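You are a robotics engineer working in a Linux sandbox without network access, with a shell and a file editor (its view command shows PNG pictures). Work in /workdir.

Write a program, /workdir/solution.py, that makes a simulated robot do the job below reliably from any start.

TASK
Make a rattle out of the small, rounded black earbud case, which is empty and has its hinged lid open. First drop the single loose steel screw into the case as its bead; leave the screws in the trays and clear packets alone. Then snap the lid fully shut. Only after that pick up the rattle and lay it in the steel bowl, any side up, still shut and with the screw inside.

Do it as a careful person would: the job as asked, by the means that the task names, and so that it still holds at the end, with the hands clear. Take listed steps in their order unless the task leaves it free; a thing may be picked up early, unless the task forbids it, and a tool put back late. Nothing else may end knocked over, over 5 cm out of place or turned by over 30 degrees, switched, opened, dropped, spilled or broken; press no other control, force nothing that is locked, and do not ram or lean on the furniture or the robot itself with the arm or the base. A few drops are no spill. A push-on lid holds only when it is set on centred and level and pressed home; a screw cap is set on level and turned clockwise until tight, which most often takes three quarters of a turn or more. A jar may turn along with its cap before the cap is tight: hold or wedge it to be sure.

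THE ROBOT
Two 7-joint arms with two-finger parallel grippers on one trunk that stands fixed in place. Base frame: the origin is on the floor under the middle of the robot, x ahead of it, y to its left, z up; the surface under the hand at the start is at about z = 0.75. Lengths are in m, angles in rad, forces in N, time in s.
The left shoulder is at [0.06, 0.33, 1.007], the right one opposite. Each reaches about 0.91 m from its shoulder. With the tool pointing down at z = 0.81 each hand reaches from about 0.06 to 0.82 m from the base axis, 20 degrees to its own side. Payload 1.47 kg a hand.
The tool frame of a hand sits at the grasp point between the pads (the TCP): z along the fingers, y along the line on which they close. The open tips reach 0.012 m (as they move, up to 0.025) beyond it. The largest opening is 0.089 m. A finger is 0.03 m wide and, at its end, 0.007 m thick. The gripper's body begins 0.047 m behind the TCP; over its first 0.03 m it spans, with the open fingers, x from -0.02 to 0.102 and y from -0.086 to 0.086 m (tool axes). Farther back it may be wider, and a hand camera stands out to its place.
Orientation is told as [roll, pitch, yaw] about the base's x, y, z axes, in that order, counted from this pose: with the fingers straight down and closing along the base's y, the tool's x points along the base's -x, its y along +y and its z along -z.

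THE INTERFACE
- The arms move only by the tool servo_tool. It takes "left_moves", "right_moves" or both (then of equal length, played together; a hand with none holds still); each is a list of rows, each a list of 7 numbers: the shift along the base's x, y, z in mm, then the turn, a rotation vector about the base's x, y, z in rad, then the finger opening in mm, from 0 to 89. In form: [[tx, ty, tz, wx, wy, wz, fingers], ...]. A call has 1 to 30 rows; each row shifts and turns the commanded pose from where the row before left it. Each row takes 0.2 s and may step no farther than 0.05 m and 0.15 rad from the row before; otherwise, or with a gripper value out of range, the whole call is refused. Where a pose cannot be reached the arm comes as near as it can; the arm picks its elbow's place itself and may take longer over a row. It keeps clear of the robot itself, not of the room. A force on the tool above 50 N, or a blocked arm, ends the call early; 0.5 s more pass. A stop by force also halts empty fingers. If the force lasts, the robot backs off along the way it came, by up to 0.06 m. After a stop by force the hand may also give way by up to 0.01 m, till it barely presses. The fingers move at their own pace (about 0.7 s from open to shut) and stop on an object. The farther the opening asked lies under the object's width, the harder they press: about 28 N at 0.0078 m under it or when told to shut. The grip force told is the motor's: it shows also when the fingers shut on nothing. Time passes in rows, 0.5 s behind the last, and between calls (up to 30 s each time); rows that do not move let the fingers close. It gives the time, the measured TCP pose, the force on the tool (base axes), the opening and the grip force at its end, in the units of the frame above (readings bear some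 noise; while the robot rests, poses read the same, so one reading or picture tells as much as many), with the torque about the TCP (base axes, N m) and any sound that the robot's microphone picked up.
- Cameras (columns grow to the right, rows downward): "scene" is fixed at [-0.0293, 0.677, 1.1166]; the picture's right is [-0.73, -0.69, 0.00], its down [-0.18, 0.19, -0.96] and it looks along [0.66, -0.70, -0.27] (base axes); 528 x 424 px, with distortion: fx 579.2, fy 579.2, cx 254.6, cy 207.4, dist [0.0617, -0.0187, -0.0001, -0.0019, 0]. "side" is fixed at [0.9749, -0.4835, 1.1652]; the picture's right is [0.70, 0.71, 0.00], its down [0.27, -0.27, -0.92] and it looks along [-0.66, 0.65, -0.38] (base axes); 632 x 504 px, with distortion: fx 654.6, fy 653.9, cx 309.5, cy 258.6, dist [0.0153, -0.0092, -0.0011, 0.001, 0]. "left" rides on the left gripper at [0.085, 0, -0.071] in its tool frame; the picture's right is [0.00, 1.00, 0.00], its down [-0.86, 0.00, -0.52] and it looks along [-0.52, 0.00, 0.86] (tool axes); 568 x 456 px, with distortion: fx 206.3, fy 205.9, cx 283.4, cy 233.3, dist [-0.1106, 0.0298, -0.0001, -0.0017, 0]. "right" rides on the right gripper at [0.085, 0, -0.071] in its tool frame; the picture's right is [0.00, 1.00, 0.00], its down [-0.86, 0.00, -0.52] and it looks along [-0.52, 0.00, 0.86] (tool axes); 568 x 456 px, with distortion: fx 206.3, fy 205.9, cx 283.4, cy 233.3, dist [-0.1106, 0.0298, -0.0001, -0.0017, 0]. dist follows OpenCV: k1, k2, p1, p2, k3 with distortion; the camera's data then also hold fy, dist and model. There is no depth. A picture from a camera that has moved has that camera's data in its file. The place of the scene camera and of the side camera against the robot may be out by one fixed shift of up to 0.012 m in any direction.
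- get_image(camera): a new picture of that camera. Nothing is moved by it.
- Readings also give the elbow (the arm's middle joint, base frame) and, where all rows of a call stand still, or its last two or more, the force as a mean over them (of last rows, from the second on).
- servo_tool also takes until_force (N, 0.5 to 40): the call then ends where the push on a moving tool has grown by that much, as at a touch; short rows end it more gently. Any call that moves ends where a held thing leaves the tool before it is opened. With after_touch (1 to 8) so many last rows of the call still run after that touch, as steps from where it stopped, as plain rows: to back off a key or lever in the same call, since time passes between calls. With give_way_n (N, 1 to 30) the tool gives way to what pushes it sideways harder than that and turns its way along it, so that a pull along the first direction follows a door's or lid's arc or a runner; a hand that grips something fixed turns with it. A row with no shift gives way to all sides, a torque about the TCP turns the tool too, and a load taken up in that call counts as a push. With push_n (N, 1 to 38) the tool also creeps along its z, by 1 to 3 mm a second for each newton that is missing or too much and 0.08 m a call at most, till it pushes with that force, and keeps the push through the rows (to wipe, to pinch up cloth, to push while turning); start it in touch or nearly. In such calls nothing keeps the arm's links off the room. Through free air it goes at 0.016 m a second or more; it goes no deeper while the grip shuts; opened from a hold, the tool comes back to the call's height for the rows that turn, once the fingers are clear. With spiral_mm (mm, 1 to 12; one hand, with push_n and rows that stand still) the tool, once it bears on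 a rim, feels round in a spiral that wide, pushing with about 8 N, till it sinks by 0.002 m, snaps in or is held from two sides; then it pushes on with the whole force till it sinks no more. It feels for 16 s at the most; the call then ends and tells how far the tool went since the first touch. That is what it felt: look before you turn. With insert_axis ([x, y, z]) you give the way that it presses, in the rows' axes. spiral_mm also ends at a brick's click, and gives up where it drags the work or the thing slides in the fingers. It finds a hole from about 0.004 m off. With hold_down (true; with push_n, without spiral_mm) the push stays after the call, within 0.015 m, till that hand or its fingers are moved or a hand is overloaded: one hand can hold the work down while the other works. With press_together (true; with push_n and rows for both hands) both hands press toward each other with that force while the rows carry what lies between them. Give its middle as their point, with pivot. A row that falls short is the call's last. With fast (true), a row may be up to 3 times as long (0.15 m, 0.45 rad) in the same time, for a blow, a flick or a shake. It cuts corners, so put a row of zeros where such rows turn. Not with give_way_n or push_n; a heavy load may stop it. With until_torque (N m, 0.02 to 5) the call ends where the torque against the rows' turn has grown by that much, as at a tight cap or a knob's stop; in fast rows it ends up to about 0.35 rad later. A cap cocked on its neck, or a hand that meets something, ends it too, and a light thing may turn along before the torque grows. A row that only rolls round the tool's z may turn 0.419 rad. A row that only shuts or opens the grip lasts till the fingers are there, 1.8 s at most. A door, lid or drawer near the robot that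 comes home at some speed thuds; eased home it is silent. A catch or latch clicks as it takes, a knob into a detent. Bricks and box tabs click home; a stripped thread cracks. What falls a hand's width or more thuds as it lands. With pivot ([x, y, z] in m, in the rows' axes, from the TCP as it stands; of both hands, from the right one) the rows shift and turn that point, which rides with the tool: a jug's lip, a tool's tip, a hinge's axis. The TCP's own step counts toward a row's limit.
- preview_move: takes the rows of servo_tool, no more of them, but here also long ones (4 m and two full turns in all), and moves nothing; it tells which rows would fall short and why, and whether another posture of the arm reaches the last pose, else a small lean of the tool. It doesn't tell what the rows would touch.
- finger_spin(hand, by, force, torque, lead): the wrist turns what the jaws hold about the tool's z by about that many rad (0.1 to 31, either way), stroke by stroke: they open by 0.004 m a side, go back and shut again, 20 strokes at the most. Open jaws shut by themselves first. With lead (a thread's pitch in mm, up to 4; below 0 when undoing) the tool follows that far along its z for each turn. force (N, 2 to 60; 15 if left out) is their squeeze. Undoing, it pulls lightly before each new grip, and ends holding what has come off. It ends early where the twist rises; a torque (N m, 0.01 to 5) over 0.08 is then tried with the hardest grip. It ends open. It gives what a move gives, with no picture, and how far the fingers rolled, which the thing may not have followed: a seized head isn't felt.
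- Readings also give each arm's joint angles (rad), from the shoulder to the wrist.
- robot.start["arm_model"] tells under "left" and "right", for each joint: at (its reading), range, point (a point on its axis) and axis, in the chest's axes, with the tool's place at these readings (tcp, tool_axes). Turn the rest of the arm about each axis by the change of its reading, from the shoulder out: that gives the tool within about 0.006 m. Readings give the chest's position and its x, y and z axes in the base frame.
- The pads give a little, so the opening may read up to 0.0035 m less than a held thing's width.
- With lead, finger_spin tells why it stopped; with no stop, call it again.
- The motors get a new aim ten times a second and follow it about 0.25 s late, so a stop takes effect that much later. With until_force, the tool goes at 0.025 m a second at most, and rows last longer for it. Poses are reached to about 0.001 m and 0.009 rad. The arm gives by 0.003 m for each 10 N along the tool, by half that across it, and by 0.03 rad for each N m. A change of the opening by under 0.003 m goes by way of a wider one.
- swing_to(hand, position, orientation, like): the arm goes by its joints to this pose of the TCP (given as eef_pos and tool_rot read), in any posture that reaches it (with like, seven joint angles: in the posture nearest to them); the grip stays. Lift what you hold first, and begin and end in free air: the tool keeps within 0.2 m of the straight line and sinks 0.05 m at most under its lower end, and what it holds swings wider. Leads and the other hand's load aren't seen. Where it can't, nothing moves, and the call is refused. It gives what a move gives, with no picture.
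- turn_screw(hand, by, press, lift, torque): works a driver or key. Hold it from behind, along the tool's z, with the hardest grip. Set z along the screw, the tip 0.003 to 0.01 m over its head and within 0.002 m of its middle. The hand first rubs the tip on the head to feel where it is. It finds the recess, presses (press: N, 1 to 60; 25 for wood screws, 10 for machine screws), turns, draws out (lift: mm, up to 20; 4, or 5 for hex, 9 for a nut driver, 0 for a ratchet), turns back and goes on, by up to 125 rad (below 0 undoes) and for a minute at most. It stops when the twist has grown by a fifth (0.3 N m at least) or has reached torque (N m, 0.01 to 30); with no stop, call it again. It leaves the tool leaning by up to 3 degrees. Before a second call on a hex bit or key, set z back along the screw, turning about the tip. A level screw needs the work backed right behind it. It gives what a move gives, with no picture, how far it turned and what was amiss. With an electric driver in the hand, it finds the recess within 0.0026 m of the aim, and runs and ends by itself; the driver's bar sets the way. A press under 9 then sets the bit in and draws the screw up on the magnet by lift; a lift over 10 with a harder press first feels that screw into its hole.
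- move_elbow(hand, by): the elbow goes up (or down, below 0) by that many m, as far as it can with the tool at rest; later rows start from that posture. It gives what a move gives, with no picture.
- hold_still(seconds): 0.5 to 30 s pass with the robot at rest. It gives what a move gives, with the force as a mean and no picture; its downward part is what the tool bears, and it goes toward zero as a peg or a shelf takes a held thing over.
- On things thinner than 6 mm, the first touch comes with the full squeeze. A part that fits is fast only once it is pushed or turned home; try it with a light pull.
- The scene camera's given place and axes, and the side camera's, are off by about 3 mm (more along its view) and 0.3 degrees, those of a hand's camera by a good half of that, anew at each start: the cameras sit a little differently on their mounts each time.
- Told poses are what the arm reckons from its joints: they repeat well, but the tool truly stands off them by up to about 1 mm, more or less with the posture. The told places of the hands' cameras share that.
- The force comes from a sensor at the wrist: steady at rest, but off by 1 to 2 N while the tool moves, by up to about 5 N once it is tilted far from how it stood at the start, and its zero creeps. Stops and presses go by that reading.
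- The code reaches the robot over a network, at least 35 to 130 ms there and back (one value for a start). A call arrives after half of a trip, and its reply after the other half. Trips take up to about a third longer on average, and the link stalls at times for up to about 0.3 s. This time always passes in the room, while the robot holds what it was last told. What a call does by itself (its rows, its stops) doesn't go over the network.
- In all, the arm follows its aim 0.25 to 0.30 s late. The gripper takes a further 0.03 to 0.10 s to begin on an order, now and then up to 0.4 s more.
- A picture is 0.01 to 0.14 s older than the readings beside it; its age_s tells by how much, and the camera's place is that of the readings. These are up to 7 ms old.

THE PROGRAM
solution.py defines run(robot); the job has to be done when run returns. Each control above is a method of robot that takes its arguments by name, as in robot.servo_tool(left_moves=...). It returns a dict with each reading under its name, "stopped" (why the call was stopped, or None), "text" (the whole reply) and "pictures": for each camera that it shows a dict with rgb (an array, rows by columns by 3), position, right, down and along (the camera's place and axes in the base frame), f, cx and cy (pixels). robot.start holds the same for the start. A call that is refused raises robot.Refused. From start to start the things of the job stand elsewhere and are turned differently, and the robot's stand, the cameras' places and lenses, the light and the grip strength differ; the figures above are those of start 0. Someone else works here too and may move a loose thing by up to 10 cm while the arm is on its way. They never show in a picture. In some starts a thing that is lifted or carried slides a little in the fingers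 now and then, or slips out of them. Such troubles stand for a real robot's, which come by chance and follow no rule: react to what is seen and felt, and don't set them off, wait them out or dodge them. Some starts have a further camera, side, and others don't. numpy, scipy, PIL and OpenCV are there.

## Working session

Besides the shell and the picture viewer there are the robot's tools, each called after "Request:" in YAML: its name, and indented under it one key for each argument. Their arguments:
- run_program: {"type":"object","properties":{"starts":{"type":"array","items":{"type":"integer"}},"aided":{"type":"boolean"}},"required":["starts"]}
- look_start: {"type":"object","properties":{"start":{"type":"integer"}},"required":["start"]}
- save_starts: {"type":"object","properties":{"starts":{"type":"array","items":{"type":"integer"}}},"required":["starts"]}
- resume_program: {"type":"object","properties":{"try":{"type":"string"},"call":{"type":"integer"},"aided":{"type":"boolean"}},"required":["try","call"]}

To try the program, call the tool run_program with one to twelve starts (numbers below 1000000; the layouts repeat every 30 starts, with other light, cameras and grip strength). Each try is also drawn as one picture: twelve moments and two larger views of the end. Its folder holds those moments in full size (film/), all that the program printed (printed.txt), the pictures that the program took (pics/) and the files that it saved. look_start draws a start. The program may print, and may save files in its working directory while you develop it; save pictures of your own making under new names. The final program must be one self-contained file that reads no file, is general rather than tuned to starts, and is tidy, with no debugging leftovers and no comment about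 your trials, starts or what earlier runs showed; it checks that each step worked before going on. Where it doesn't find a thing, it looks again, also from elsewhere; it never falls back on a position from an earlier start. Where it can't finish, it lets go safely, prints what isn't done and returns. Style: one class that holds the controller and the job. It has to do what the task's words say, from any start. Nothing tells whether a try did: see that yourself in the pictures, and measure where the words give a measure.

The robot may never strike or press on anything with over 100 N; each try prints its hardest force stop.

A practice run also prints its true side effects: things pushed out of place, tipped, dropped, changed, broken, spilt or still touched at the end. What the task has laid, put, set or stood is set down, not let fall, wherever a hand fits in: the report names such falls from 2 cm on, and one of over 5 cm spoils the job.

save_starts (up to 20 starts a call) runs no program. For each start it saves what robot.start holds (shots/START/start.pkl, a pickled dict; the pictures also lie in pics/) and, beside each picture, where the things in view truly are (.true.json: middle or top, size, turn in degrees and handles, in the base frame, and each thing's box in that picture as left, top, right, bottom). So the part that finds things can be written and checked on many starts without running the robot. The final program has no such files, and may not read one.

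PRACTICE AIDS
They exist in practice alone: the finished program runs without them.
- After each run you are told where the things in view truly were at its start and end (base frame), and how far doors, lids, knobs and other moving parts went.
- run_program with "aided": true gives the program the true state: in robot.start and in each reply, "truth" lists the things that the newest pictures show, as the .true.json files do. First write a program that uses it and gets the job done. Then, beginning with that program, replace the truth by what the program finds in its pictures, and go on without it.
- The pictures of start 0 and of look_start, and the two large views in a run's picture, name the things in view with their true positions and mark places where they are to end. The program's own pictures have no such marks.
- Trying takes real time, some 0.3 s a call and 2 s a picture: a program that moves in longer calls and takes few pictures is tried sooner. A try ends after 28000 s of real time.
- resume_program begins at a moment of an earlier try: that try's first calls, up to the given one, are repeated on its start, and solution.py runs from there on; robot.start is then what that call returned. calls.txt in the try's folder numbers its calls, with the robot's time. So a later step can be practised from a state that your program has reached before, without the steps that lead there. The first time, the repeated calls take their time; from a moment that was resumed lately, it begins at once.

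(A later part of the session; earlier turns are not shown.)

Request:
run_program:
  starts: [2020,2051,2082,2113,2144,2175,2206,2237,2268,2299]

```text
start 2020: the program ran to its end; ended at 124 s after 68 calls; force stops 0; side effects: none; picture: runs/026_start2020/film.png
truly, at the start (base frame, m): screw middle [0.46, -0.059, 0.752], turned -151.0 degrees; earbud case middle [0.499, -0.167, 0.76], turned -42.0 degrees; earbud case lid middle [0.52, -0.144, 0.789], turned to 100.0 degrees (shut 0.0, open 100.0); steel bowl middle [0.482, 0.086, 0.773], turned 100.0 degrees; jute sacking middle [0.624, -0.394, 0.76], its own corners [[0.422, -0.165, 0.753], [0.518, -0.696, 0.752], [0.849, -0.636, 0.754], [0.746, -0.127, 0.754]], 70% lying open; black phone middle [0.599, -0.199, 0.759], turned -71.0 degrees; blanking plate middle [0.554, -0.026, 0.768], turned 180.0 degrees; blanking plate middle [0.618, -0.015, 0.782], turned -97.0 degrees; green bottle cap middle [0.591, -0.088, 0.762], turned -90.0 degrees; blanking plate middle [0.603, -0.023, 0.766], turned 37.0 degrees; blanking plate middle [0.606, -0.05, 0.765], turned -180.0 degrees; fennel sachet middle [0.605, -0.089, 0.754], its own corners [[0.564, -0.054, 0.754], [0.564, -0.124, 0.754], [0.645, -0.124, 0.754], [0.645, -0.054, 0.754]], 100% lying open; small oil bottle middle [0.703, -0.154, 0.765], turned 111.0 degrees; blanking plate middle [0.642, -0.011, 0.764], turned -97.0 degrees; oil bottle cap middle [0.724, -0.145, 0.766], turned 111.0 degrees; blanking plate middle [0.676, -0.039, 0.774], turned 152.0 degrees
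truly, at the end (base frame, m): screw middle [0.486, 0.078, 0.765], turned 174.0 degrees; earbud case middle [0.482, 0.088, 0.764], turned 93.0 degrees; earbud case lid middle [0.483, 0.088, 0.778], turned to -0.0 degrees (shut 0.0, open 100.0); steel bowl middle [0.482, 0.086, 0.773], turned 100.0 degrees; green card scrap middle [0.61, 0.484, 0.753], its own corners [[0.581, 0.5, 0.753], [0.616, 0.451, 0.753], [0.639, 0.468, 0.752], [0.604, 0.516, 0.754]], 100% lying open; jute sacking middle [0.623, -0.394, 0.76], its own corners [[0.421, -0.163, 0.753], [0.519, -0.696, 0.752], [0.849, -0.636, 0.754], [0.746, -0.127, 0.754]], 70% lying open; clear wrapper middle [0.634, 0.375, 0.754], its own corners [[0.663, 0.318, 0.752], [0.68, 0.417, 0.752], [0.61, 0.433, 0.755], [0.585, 0.336, 0.752]], 98% lying open; black phone middle [0.6, -0.2, 0.759], turned -70.0 degrees; clear wrapper middle [0.698, 0.561, 0.755], its own corners [[0.652, 0.536, 0.752], [0.726, 0.518, 0.764], [0.745, 0.582, 0.752], [0.667, 0.605, 0.754]], 95% lying open
truly, parts that move: earbud case lid turns from 0 (shut) to 100 (open) degrees: 100 at the start, -0 to 100 on the way, -0 at the end; piano switch rocker turns from 0 (shut) to 10 (open) degrees: 0 at the start, 0 to 0 on the way, 0 at the end
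The rattle lies shut in the bowl.

start 2051: the program ran to its end; ended at 130 s after 72 calls; force stops 0; side effects: none; picture: runs/026_start2051/film.png
truly, at the start (base frame, m): screw middle [0.405, 0.152, 0.752], turned 158.0 degrees; earbud case middle [0.549, -0.117, 0.76], turned -42.0 degrees; earbud case lid middle [0.57, -0.094, 0.789], turned to 100.0 degrees (shut 0.0, open 100.0); steel bowl middle [0.506, 0.234, 0.773], turned -17.0 degrees; blanking plate middle [0.604, 0.024, 0.768], turned 180.0 degrees; jute sacking middle [0.674, -0.344, 0.76], its own corners [[0.472, -0.115, 0.753], [0.569, -0.646, 0.752], [0.899, -0.586, 0.754], [0.796, -0.077, 0.754]], 70% lying open; black phone middle [0.649, -0.149, 0.759], turned -71.0 degrees; blanking plate middle [0.668, 0.035, 0.782], turned -97.0 degrees; blanking plate middle [0.653, 0.027, 0.766], turned 37.0 degrees; blanking plate middle [0.656, 0.0, 0.765], turned -180.0 degrees; green bottle cap middle [0.641, -0.038, 0.762], turned -90.0 degrees; blanking plate middle [0.692, 0.039, 0.764], turned -97.0 degrees; fennel sachet middle [0.655, -0.039, 0.754], its own corners [[0.614, -0.004, 0.754], [0.614, -0.074, 0.754], [0.695, -0.074, 0.754], [0.695, -0.004, 0.754]], 100% lying open; blanking plate middle [0.726, 0.011, 0.774], turned 152.0 degrees; socket insert middle [0.721, 0.022, 0.76], turned 7.0 degrees; small oil bottle middle [0.753, -0.104, 0.765], turned 111.0 degrees
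truly, at the end (base frame, m): screw middle [0.51, 0.226, 0.765], turned -169.0 degrees; earbud case middle [0.505, 0.237, 0.764], turned 97.0 degrees; earbud case lid middle [0.506, 0.237, 0.778], turned to -0.0 degrees (shut 0.0, open 100.0); steel bowl middle [0.506, 0.234, 0.773], turned -17.0 degrees; jute sacking middle [0.674, -0.344, 0.76], its own corners [[0.471, -0.113, 0.753], [0.569, -0.646, 0.752], [0.899, -0.586, 0.754], [0.796, -0.077, 0.754]], 70% lying open; green card scrap middle [0.66, 0.534, 0.753], its own corners [[0.631, 0.55, 0.753], [0.666, 0.501, 0.753], [0.689, 0.518, 0.752], [0.654, 0.566, 0.754]], 100% lying open; clear wrapper middle [0.684, 0.425, 0.754], its own corners [[0.713, 0.368, 0.752], [0.73, 0.467, 0.752], [0.66, 0.483, 0.755], [0.635, 0.386, 0.752]], 98% lying open
truly, parts that move: earbud case lid turns from 0 (shut) to 100 (open) degrees: 100 at the start, -0 to 100 on the way, -0 at the end; piano switch rocker turns from 0 (shut) to 10 (open) degrees: 0 at the start, 0 to 0 on the way, 0 at the end
The rattle lies shut in the bowl.

start 2082: the program ran to its end; ended at 152 s after 84 calls; force stops 0; side effects: none; picture: runs/026_start2082/film.png
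truly, at the start (base frame, m): screw middle [0.386, 0.097, 0.752], turned -168.0 degrees; earbud case middle [0.549, -0.117, 0.76], turned -42.0 degrees; earbud case lid middle [0.57, -0.094, 0.789], turned to 100.0 degrees (shut 0.0, open 100.0); steel bowl middle [0.489, 0.241, 0.773], turned 16.0 degrees; blanking plate middle [0.604, 0.024, 0.768], turned 180.0 degrees; black phone middle [0.649, -0.149, 0.759], turned -71.0 degrees; jute sacking middle [0.674, -0.344, 0.76], its own corners [[0.472, -0.115, 0.753], [0.569, -0.646, 0.752], [0.899, -0.586, 0.754], [0.796, -0.077, 0.754]], 70% lying open; blanking plate middle [0.668, 0.035, 0.782], turned -97.0 degrees; blanking plate middle [0.653, 0.027, 0.766], turned 37.0 degrees; blanking plate middle [0.656, 0.0, 0.765], turned -180.0 degrees
truly, at the end (base frame, m): screw middle [0.493, 0.23, 0.765], turned -173.0 degrees; earbud case middle [0.49, 0.242, 0.764], turned 97.0 degrees; earbud case lid middle [0.491, 0.242, 0.778], turned to -0.0 degrees (shut 0.0, open 100.0); steel bowl middle [0.489, 0.241, 0.773], turned 16.0 degrees; jute sacking middle [0.673, -0.344, 0.76], its own corners [[0.471, -0.113, 0.753], [0.569, -0.646, 0.752], [0.899, -0.586, 0.754], [0.796, -0.077, 0.754]], 70% lying open; green card scrap middle [0.66, 0.534, 0.753], its own corners [[0.631, 0.55, 0.753], [0.666, 0.501, 0.753], [0.689, 0.518, 0.752], [0.654, 0.566, 0.754]], 100% lying open; clear wrapper middle [0.684, 0.425, 0.754], its own corners [[0.713, 0.368, 0.752], [0.73, 0.467, 0.752], [0.66, 0.483, 0.755], [0.635, 0.386, 0.752]], 98% lying open
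truly, parts that move: earbud case lid turns from 0 (shut) to 100 (open) degrees: 100 at the start, -0 to 100 on the way, -0 at the end; piano switch rocker turns from 0 (shut) to 10 (open) degrees: 0 at the start, 0 to 0 on the way, 0 at the end
The case did not come up with the fingers.
The rattle lies shut in the bowl.

start 2113: the program ran to its end; ended at 124 s after 76 calls; force stops 0; side effects: none; picture: runs/026_start2113/film.png
truly, at the start (base frame, m): screw middle [0.331, -0.21, 0.752], turned 168.0 degrees; earbud case middle [0.499, -0.167, 0.76], turned -42.0 degrees; earbud case lid middle [0.52, -0.144, 0.789], turned to 100.0 degrees (shut 0.0, open 100.0); steel bowl middle [0.402, 0.052, 0.773], turned 106.0 degrees; blanking plate middle [0.554, -0.026, 0.768], turned 180.0 degrees; blanking plate middle [0.618, -0.015, 0.782], turned -97.0 degrees; blanking plate middle [0.603, -0.023, 0.766], turned 37.0 degrees; blanking plate middle [0.606, -0.05, 0.765], turned -180.0 degrees; blanking plate middle [0.642, -0.011, 0.764], turned -97.0 degrees; green bottle cap middle [0.591, -0.088, 0.762], turned -90.0 degrees; blanking plate middle [0.676, -0.039, 0.774], turned 152.0 degrees; socket insert middle [0.671, -0.028, 0.76], turned 7.0 degrees; fennel sachet middle [0.605, -0.089, 0.754], its own corners [[0.564, -0.054, 0.754], [0.564, -0.124, 0.754], [0.645, -0.124, 0.754], [0.645, -0.054, 0.754]], 100% lying open; jute sacking middle [0.624, -0.394, 0.76], its own corners [[0.422, -0.165, 0.753], [0.518, -0.696, 0.752], [0.849, -0.636, 0.754], [0.746, -0.127, 0.754]], 70% lying open; piano switch rocker middle [0.729, 0.173, 0.771], turned to 0.0 degrees (shut 0.0, open 10.0); wrapped piano switch middle [0.729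, 0.173, 0.761], turned 105.0 degrees
truly, at the end (base frame, m): screw middle [0.407, 0.045, 0.765], turned -129.0 degrees; earbud case middle [0.4, 0.054, 0.764], turned 114.0 degrees; earbud case lid middle [0.4, 0.054, 0.778], turned to -0.0 degrees (shut 0.0, open 100.0); steel bowl middle [0.402, 0.052, 0.773], turned 106.0 degrees; green card scrap middle [0.61, 0.484, 0.753], its own corners [[0.581, 0.5, 0.753], [0.616, 0.451, 0.753], [0.639, 0.468, 0.752], [0.604, 0.516, 0.754]], 100% lying open; jute sacking middle [0.623, -0.394, 0.76], its own corners [[0.421, -0.163, 0.753], [0.518, -0.696, 0.752], [0.849, -0.636, 0.754], [0.746, -0.127, 0.754]], 70% lying open; clear wrapper middle [0.634, 0.375, 0.754], its own corners [[0.663, 0.318, 0.752], [0.68, 0.417, 0.752], [0.61, 0.433, 0.755], [0.585, 0.336, 0.752]], 98% lying open; black phone middle [0.599, -0.199, 0.759], turned -71.0 degrees; clear wrapper middle [0.698, 0.561, 0.755], its own corners [[0.652, 0.536, 0.752], [0.726, 0.518, 0.764], [0.745, 0.582, 0.752], [0.667, 0.605, 0.754]], 95% lying open
truly, parts that move: earbud case lid turns from 0 (shut) to 100 (open) degrees: 100 at the start, -0 to 100 on the way, -0 at the end; piano switch rocker turns from 0 (shut) to 10 (open) degrees: 0 at the start, 0 to 0 on the way, 0 at the end
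The rattle lies shut in the bowl.

start 2144: the program ran to its end; ended at 133 s after 72 calls; force stops 0; side effects: none; picture: runs/026_start2144/film.png
truly, at the start (base frame, m): screw middle [0.37, -0.014, 0.752], turned -167.0 degrees; earbud case middle [0.499, -0.067, 0.76], turned -42.0 degrees; earbud case lid middle [0.52, -0.044, 0.789], turned to 100.0 degrees (shut 0.0, open 100.0); steel bowl middle [0.484, 0.393, 0.773], turned -145.0 degrees; jute sacking middle [0.624, -0.294, 0.76], its own corners [[0.422, -0.065, 0.753], [0.519, -0.596, 0.752], [0.849, -0.536, 0.754], [0.746, -0.027, 0.754]], 70% lying open; black phone middle [0.599, -0.099, 0.759], turned -71.0 degrees; blanking plate middle [0.554, 0.074, 0.768], turned 180.0 degrees; green bottle cap middle [0.591, 0.012, 0.762], turned -90.0 degrees; blanking plate middle [0.618, 0.085, 0.782], turned -97.0 degrees; small oil bottle middle [0.703, -0.054, 0.765], turned 111.0 degrees; blanking plate middle [0.603, 0.077, 0.766], turned 37.0 degrees; fennel sachet middle [0.605, 0.011, 0.754], its own corners [[0.564, 0.046, 0.754], [0.564, -0.024, 0.754], [0.645, -0.024, 0.754], [0.645, 0.046, 0.754]], 100% lying open; blanking plate middle [0.606, 0.05, 0.765], turned -180.0 degrees; blanking plate middle [0.642, 0.089, 0.764], turned -97.0 degrees; pink string middle [0.722, -0.009, 0.754]; blanking plate middle [0.676, 0.061, 0.774], turned 152.0 degrees
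truly, at the end (base frame, m): screw middle [0.488, 0.385, 0.765], turned 165.0 degrees; earbud case middle [0.485, 0.394, 0.764], turned 92.0 degrees; earbud case lid middle [0.486, 0.394, 0.778], turned to -0.0 degrees (shut 0.0, open 100.0); steel bowl middle [0.484, 0.393, 0.773], turned -145.0 degrees; clear wrapper middle [0.634, 0.475, 0.754], its own corners [[0.663, 0.418, 0.752], [0.68, 0.517, 0.752], [0.61, 0.533, 0.755], [0.585, 0.436, 0.752]], 98% lying open; jute sacking middle [0.624, -0.294, 0.76], its own corners [[0.421, -0.063, 0.753], [0.519, -0.596, 0.752], [0.849, -0.536, 0.754], [0.746, -0.027, 0.754]], 70% lying open; green card scrap middle [0.61, 0.584, 0.753], its own corners [[0.581, 0.6, 0.753], [0.616, 0.551, 0.753], [0.639, 0.568, 0.752], [0.604, 0.616, 0.754]], 100% lying open; wrapped screw packet middle [0.716, 0.324, 0.757], its own corners [[0.734, 0.308, 0.757], [0.725, 0.346, 0.756], [0.697, 0.339, 0.757], [0.707, 0.302, 0.757]], 100% lying open; packed screw middle [0.72, 0.323, 0.755], turned 112.0 degrees
truly, parts that move: earbud case lid turns from 0 (shut) to 100 (open) degrees: 100 at the start, -0 to 100 on the way, -0 at the end; piano switch rocker turns from 0 (shut) to 10 (open) degrees: 0 at the start, 0 to 0 on the way, 0 at the end; piano switch rocker turns from 0 (shut) to 10 (open) degrees: 0 at the start, 0 to 0 on the way, 0 at the end; piano switch rocker turns from 0 (shut) to 10 (open) degrees: 0 at the start, 0 to 0 on the way, 0 at the end
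The rattle lies shut in the bowl.

start 2175: the program ran to its end; ended at 126 s after 68 calls; force stops 0; side effects: none; picture: runs/026_start2175/film.png
truly, at the start (base frame, m): screw middle [0.381, 0.053, 0.752], turned 46.0 degrees; earbud case middle [0.549, -0.167, 0.76], turned -42.0 degrees; earbud case lid middle [0.57, -0.144, 0.789], turned to 100.0 degrees (shut 0.0, open 100.0); steel bowl middle [0.547, 0.154, 0.773], turned -38.0 degrees; blanking plate middle [0.604, -0.026, 0.768], turned 180.0 degrees; black phone middle [0.649, -0.199, 0.759], turned -71.0 degrees; blanking plate middle [0.668, -0.015, 0.782], turned -97.0 degrees; blanking plate middle [0.653, -0.023, 0.766], turned 37.0 degrees; blanking plate middle [0.656, -0.05, 0.765], turned -180.0 degrees; green bottle cap middle [0.641, -0.088, 0.762], turned -90.0 degrees; blanking plate middle [0.692, -0.011, 0.764], turned -97.0 degrees; jute sacking middle [0.674, -0.394, 0.76], its own corners [[0.472, -0.165, 0.753], [0.568, -0.696, 0.752], [0.899, -0.636, 0.754], [0.796, -0.127, 0.754]], 70% lying open; fennel sachet middle [0.655, -0.089, 0.754], its own corners [[0.614, -0.054, 0.754], [0.614, -0.124, 0.754], [0.695, -0.124, 0.754], [0.695, -0.054, 0.754]], 100% lying open; blanking plate middle [0.726, -0.039, 0.774], turned 152.0 degrees; socket insert middle [0.721, -0.028, 0.76], turned 7.0 degrees; small oil bottle middle [0.753, -0.154, 0.765], turned 111.0 degrees
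truly, at the end (base frame, m): screw middle [0.544, 0.144, 0.765], turned 0.0 degrees; earbud case middle [0.546, 0.153, 0.764], turned 90.0 degrees; earbud case lid middle [0.547, 0.153, 0.778], turned to -0.0 degrees (shut 0.0, open 100.0); steel bowl middle [0.547, 0.154, 0.773], turned -38.0 degrees; green card scrap middle [0.66, 0.484, 0.753], its own corners [[0.631, 0.5, 0.753], [0.666, 0.451, 0.753], [0.689, 0.468, 0.752], [0.654, 0.516, 0.754]], 100% lying open; jute sacking middle [0.673, -0.394, 0.76], its own corners [[0.471, -0.162, 0.753], [0.568, -0.696, 0.752], [0.899, -0.636, 0.754], [0.796, -0.127, 0.754]], 70% lying open; clear wrapper middle [0.684, 0.375, 0.754], its own corners [[0.713, 0.318, 0.752], [0.73, 0.417, 0.752], [0.66, 0.433, 0.755], [0.635, 0.336, 0.752]], 98% lying open; black phone middle [0.65, -0.2, 0.759], turned -71.0 degrees
truly, parts that move: earbud case lid turns from 0 (shut) to 100 (open) degrees: 100 at the start, -0 to 100 on the way, -0 at the end; piano switch rocker turns from 0 (shut) to 10 (open) degrees: 0 at the start, 0 to 0 on the way, 0 at the end
The rattle lies shut in the bowl.

start 2206: the program ran to its end; ended at 137 s after 72 calls; force stops 0; side effects: none; picture: runs/026_start2206/film.png
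truly, at the start (base frame, m): screw middle [0.614, -0.022, 0.752], turned -7.0 degrees; earbud case middle [0.599, -0.117, 0.76], turned -42.0 degrees; earbud case lid middle [0.62, -0.094, 0.789], turned to 100.0 degrees (shut 0.0, open 100.0); steel bowl middle [0.621, 0.185, 0.773], turned -72.0 degrees; blanking plate middle [0.654, 0.024, 0.768], turned 180.0 degrees; blanking plate middle [0.718, 0.035, 0.782], turned -97.0 degrees; blanking plate middle [0.703, 0.027, 0.766], turned 37.0 degrees; blanking plate middle [0.706, 0.0, 0.765], turned -180.0 degrees; green bottle cap middle [0.691, -0.038, 0.762], turned -90.0 degrees; blanking plate middle [0.742, 0.039, 0.764], turned -97.0 degrees; black phone middle [0.699, -0.149, 0.759], turned -71.0 degrees; fennel sachet middle [0.705, -0.039, 0.754], its own corners [[0.664, -0.004, 0.754], [0.664, -0.074, 0.754], [0.745, -0.074, 0.754], [0.745, -0.004, 0.754]], 100% lying open
truly, at the end (base frame, m): screw middle [0.622, 0.179, 0.765], turned -39.0 degrees; earbud case middle [0.622, 0.188, 0.764], turned 85.0 degrees; earbud case lid middle [0.623, 0.187, 0.778], turned to -0.0 degrees (shut 0.0, open 100.0); steel bowl middle [0.621, 0.185, 0.773], turned -72.0 degrees; jute sacking middle [0.723, -0.344, 0.76], its own corners [[0.521, -0.113, 0.753], [0.619, -0.646, 0.752], [0.949, -0.586, 0.754], [0.846, -0.077, 0.754]], 70% lying open; green card scrap middle [0.71, 0.534, 0.753], its own corners [[0.681, 0.55, 0.753], [0.716, 0.501, 0.753], [0.739, 0.518, 0.752], [0.704, 0.566, 0.754]], 100% lying open; clear wrapper middle [0.734, 0.425, 0.754], its own corners [[0.763, 0.368, 0.752], [0.78, 0.467, 0.752], [0.71, 0.483, 0.755], [0.685, 0.386, 0.752]], 98% lying open
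truly, parts that move: earbud case lid turns from 0 (shut) to 100 (open) degrees: 100 at the start, -0 to 100 on the way, -0 at the end; piano switch rocker turns from 0 (shut) to 10 (open) degrees: 0 at the start, 0 to 0 on the way, 0 at the end
The rattle lies shut in the bowl.

start 2237: the program ran to its end; ended at 138 s after 72 calls; force stops 0; side effects: none; picture: runs/026_start2237/film.png
truly, at the start (base frame, m): screw middle [0.383, 0.22, 0.752], turned 52.0 degrees; earbud case middle [0.549, -0.067, 0.76], turned -42.0 degrees; earbud case lid middle [0.57, -0.044, 0.789], turned to 100.0 degrees (shut 0.0, open 100.0); steel bowl middle [0.472, 0.304, 0.773], turned 95.0 degrees; blanking plate middle [0.604, 0.074, 0.768], turned 180.0 degrees; blanking plate middle [0.668, 0.085, 0.782], turned -97.0 degrees; blanking plate middle [0.653, 0.077, 0.766], turned 37.0 degrees; blanking plate middle [0.656, 0.05, 0.765], turned -180.0 degrees; blanking plate middle [0.692, 0.089, 0.764], turned -97.0 degrees; green bottle cap middle [0.641, 0.012, 0.762], turned -90.0 degrees; fennel sachet middle [0.655, 0.011, 0.754], its own corners [[0.614, 0.046, 0.754], [0.614, -0.024, 0.754], [0.695, -0.024, 0.754], [0.695, 0.046, 0.754]], 100% lying open; blanking plate middle [0.726, 0.061, 0.774], turned 152.0 degrees; socket insert middle [0.721, 0.072, 0.76], turned 7.0 degrees; piano switch rocker middle [0.779, 0.273, 0.771], turned to 0.0 degrees (shut 0.0, open 10.0); black phone middle [0.649, -0.099, 0.759], turned -71.0 degrees; clear switch sleeve middle [0.774, 0.292, 0.761], its own corners [[0.81, 0.241, 0.762], [0.778, 0.356, 0.759], [0.739, 0.346, 0.759], [0.769, 0.229, 0.762]], 83% lying open
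truly, at the end (base frame, m): screw middle [0.474, 0.294, 0.765], turned 11.0 degrees; earbud case middle [0.473, 0.306, 0.764], turned 102.0 degrees; earbud case lid middle [0.474, 0.306, 0.778], turned to -0.0 degrees (shut 0.0, open 100.0); steel bowl middle [0.472, 0.304, 0.773], turned 95.0 degrees; clear wrapper middle [0.684, 0.475, 0.754], its own corners [[0.713, 0.418, 0.752], [0.73, 0.517, 0.752], [0.66, 0.533, 0.755], [0.635, 0.436, 0.752]], 98% lying open; jute sacking middle [0.674, -0.294, 0.76], its own corners [[0.471, -0.063, 0.753], [0.569, -0.596, 0.752], [0.899, -0.536, 0.754], [0.796, -0.027, 0.754]], 70% lying open; green card scrap middle [0.66, 0.584, 0.753], its own corners [[0.631, 0.6, 0.753], [0.666, 0.551, 0.753], [0.689, 0.568, 0.752], [0.654, 0.616, 0.754]], 100% lying open
truly, parts that move: earbud case lid turns from 0 (shut) to 100 (open) degrees: 100 at the start, -0 to 100 on the way, -0 at the end; piano switch rocker turns from 0 (shut) to 10 (open) degrees: 0 at the start, 0 to 0 on the way, 0 at the end
The rattle lies shut in the bowl.

start 2268: the program ran to its end; ended at 129 s after 72 calls; force stops 0; side effects: none; picture: runs/026_start2268/film.png
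truly, at the start (base frame, m): screw middle [0.41, -0.134, 0.752], turned 30.0 degrees; earbud case middle [0.549, -0.117, 0.76], turned -42.0 degrees; earbud case lid middle [0.57, -0.094, 0.789], turned to 100.0 degrees (shut 0.0, open 100.0); steel bowl middle [0.553, 0.237, 0.773], turned -158.0 degrees; blanking plate middle [0.604, 0.024, 0.768], turned 180.0 degrees; blanking plate middle [0.668, 0.035, 0.782], turned -97.0 degrees; blanking plate middle [0.653, 0.027, 0.766], turned 37.0 degrees; blanking plate middle [0.656, 0.0, 0.765], turned -180.0 degrees; green bottle cap middle [0.641, -0.038, 0.762], turned -90.0 degrees; blanking plate middle [0.692, 0.039, 0.764], turned -97.0 degrees; fennel sachet middle [0.655, -0.039, 0.754], its own corners [[0.614, -0.004, 0.754], [0.614, -0.074, 0.754], [0.695, -0.074, 0.754], [0.695, -0.004, 0.754]], 100% lying open; blanking plate middle [0.726, 0.011, 0.774], turned 152.0 degrees; socket insert middle [0.721, 0.022, 0.76], turned 7.0 degrees; black phone middle [0.649, -0.149, 0.759], turned -71.0 degrees; jute sacking middle [0.674, -0.344, 0.76], its own corners [[0.472, -0.115, 0.753], [0.569, -0.646, 0.752], [0.899, -0.586, 0.754], [0.796, -0.077, 0.754]], 70% lying open; piano switch rocker middle [0.779, 0.223, 0.771], turned to 0.0 degrees (shut 0.0, open 10.0)
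truly, at the end (base frame, m): screw middle [0.555, 0.23, 0.765], turned 179.0 degrees; earbud case middle [0.552, 0.238, 0.764], turned 89.0 degrees; earbud case lid middle [0.553, 0.238, 0.778], turned to -0.0 degrees (shut 0.0, open 100.0); steel bowl middle [0.553, 0.237, 0.773], turned -158.0 degrees; jute sacking middle [0.673, -0.344, 0.76], its own corners [[0.47, -0.113, 0.753], [0.569, -0.646, 0.752], [0.899, -0.586, 0.754], [0.796, -0.077, 0.754]], 70% lying open; clear wrapper middle [0.684, 0.425, 0.754], its own corners [[0.713, 0.368, 0.752], [0.73, 0.467, 0.752], [0.66, 0.483, 0.755], [0.635, 0.386, 0.752]], 98% lying open
truly, parts that move: earbud case lid turns from 0 (shut) to 100 (open) degrees: 100 at the start, -0 to 100 on the way, -0 at the end; piano switch rocker turns from 0 (shut) to 10 (open) degrees: 0 at the start, 0 to 0 on the way, 0 at the end
The rattle lies shut in the bowl.

start 2299: the program ran to its end; ended at 133 s after 76 calls; force stops 0; side effects: none; picture: runs/026_start2299/film.png
truly, at the start (base frame, m): screw middle [0.416, 0.08, 0.752], turned -42.0 degrees; earbud case middle [0.549, -0.067, 0.76], turned -42.0 degrees; earbud case lid middle [0.57, -0.044, 0.789], turned to 100.0 degrees (shut 0.0, open 100.0); steel bowl middle [0.479, 0.245, 0.773], turned 158.0 degrees; blanking plate middle [0.604, 0.074, 0.768], turned 180.0 degrees; blanking plate middle [0.668, 0.085, 0.782], turned -97.0 degrees; blanking plate middle [0.653, 0.077, 0.766], turned 37.0 degrees; black phone middle [0.649, -0.099, 0.759], turned -71.0 degrees; blanking plate middle [0.656, 0.05, 0.765], turned -180.0 degrees; green bottle cap middle [0.641, 0.012, 0.762], turned -90.0 degrees; blanking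 plate middle [0.692, 0.089, 0.764], turned -97.0 degrees; jute sacking middle [0.674, -0.294, 0.76], its own corners [[0.472, -0.065, 0.753], [0.569, -0.596, 0.752], [0.899, -0.536, 0.754], [0.796, -0.027, 0.754]], 70% lying open; fennel sachet middle [0.655, 0.011, 0.754], its own corners [[0.614, 0.046, 0.754], [0.614, -0.024, 0.754], [0.695, -0.024, 0.754], [0.695, 0.046, 0.754]], 100% lying open; blanking plate middle [0.726, 0.061, 0.774], turned 152.0 degrees; socket insert middle [0.721, 0.072, 0.76], turned 7.0 degrees; piano switch rocker middle [0.779, 0.273, 0.771], turned to 0.0 degrees (shut 0.0, open 10.0)
truly, at the end (base frame, m): screw middle [0.474, 0.171, 0.765], turned -20.0 degrees; earbud case middle [0.475, 0.178, 0.764], turned 89.0 degrees; earbud case lid middle [0.476, 0.178, 0.778], turned to -0.0 degrees (shut 0.0, open 100.0); steel bowl middle [0.475, 0.177, 0.773], turned 157.0 degrees; clear wrapper middle [0.684, 0.475, 0.754], its own corners [[0.713, 0.418, 0.752], [0.73, 0.517, 0.752], [0.66, 0.533, 0.755], [0.635, 0.436, 0.752]], 98% lying open; jute sacking middle [0.674, -0.294, 0.76], its own corners [[0.471, -0.063, 0.753], [0.569, -0.596, 0.752], [0.899, -0.536, 0.754], [0.796, -0.027, 0.754]], 70% lying open; green card scrap middle [0.66, 0.584, 0.753], its own corners [[0.631, 0.6, 0.753], [0.666, 0.551, 0.753], [0.689, 0.568, 0.752], [0.654, 0.616, 0.754]], 100% lying open
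truly, parts that move: earbud case lid turns from 0 (shut) to 100 (open) degrees: 100 at the start, -0 to 100 on the way, -0 at the end; piano switch rocker turns from 0 (shut) to 10 (open) degrees: 0 at the start, 0 to 0 on the way, 0 at the end
The rattle lies shut in the bowl.
```

```bash
cd /workdir && cmp final.py solution.py && cmp solution.py dev/final_v5.py && echo "solution.py = final.py = v5"; ls runs | tail -3; sed -n 58,72p runs/026_start2082/calls.txt | cut -c1-260
```

```text
solution.py = final.py = v5
026_start2237
026_start2268
026_start2299
58 105.9 s servo_tool
59 108.1 s servo_tool
60 109.8 s servo_tool
61 111.8 s servo_tool
62 112.6 s servo_tool
63 114.6 s servo_tool
64 114.7 s get_image
65 118.1 s servo_tool
66 118.2 s get_image
67 121.5 s servo_tool
68 121.6 s get_image
69 123.7 s servo_tool
70 125.5 s servo_tool
71 127.7 s servo_tool
72 129.4 s servo_tool
```

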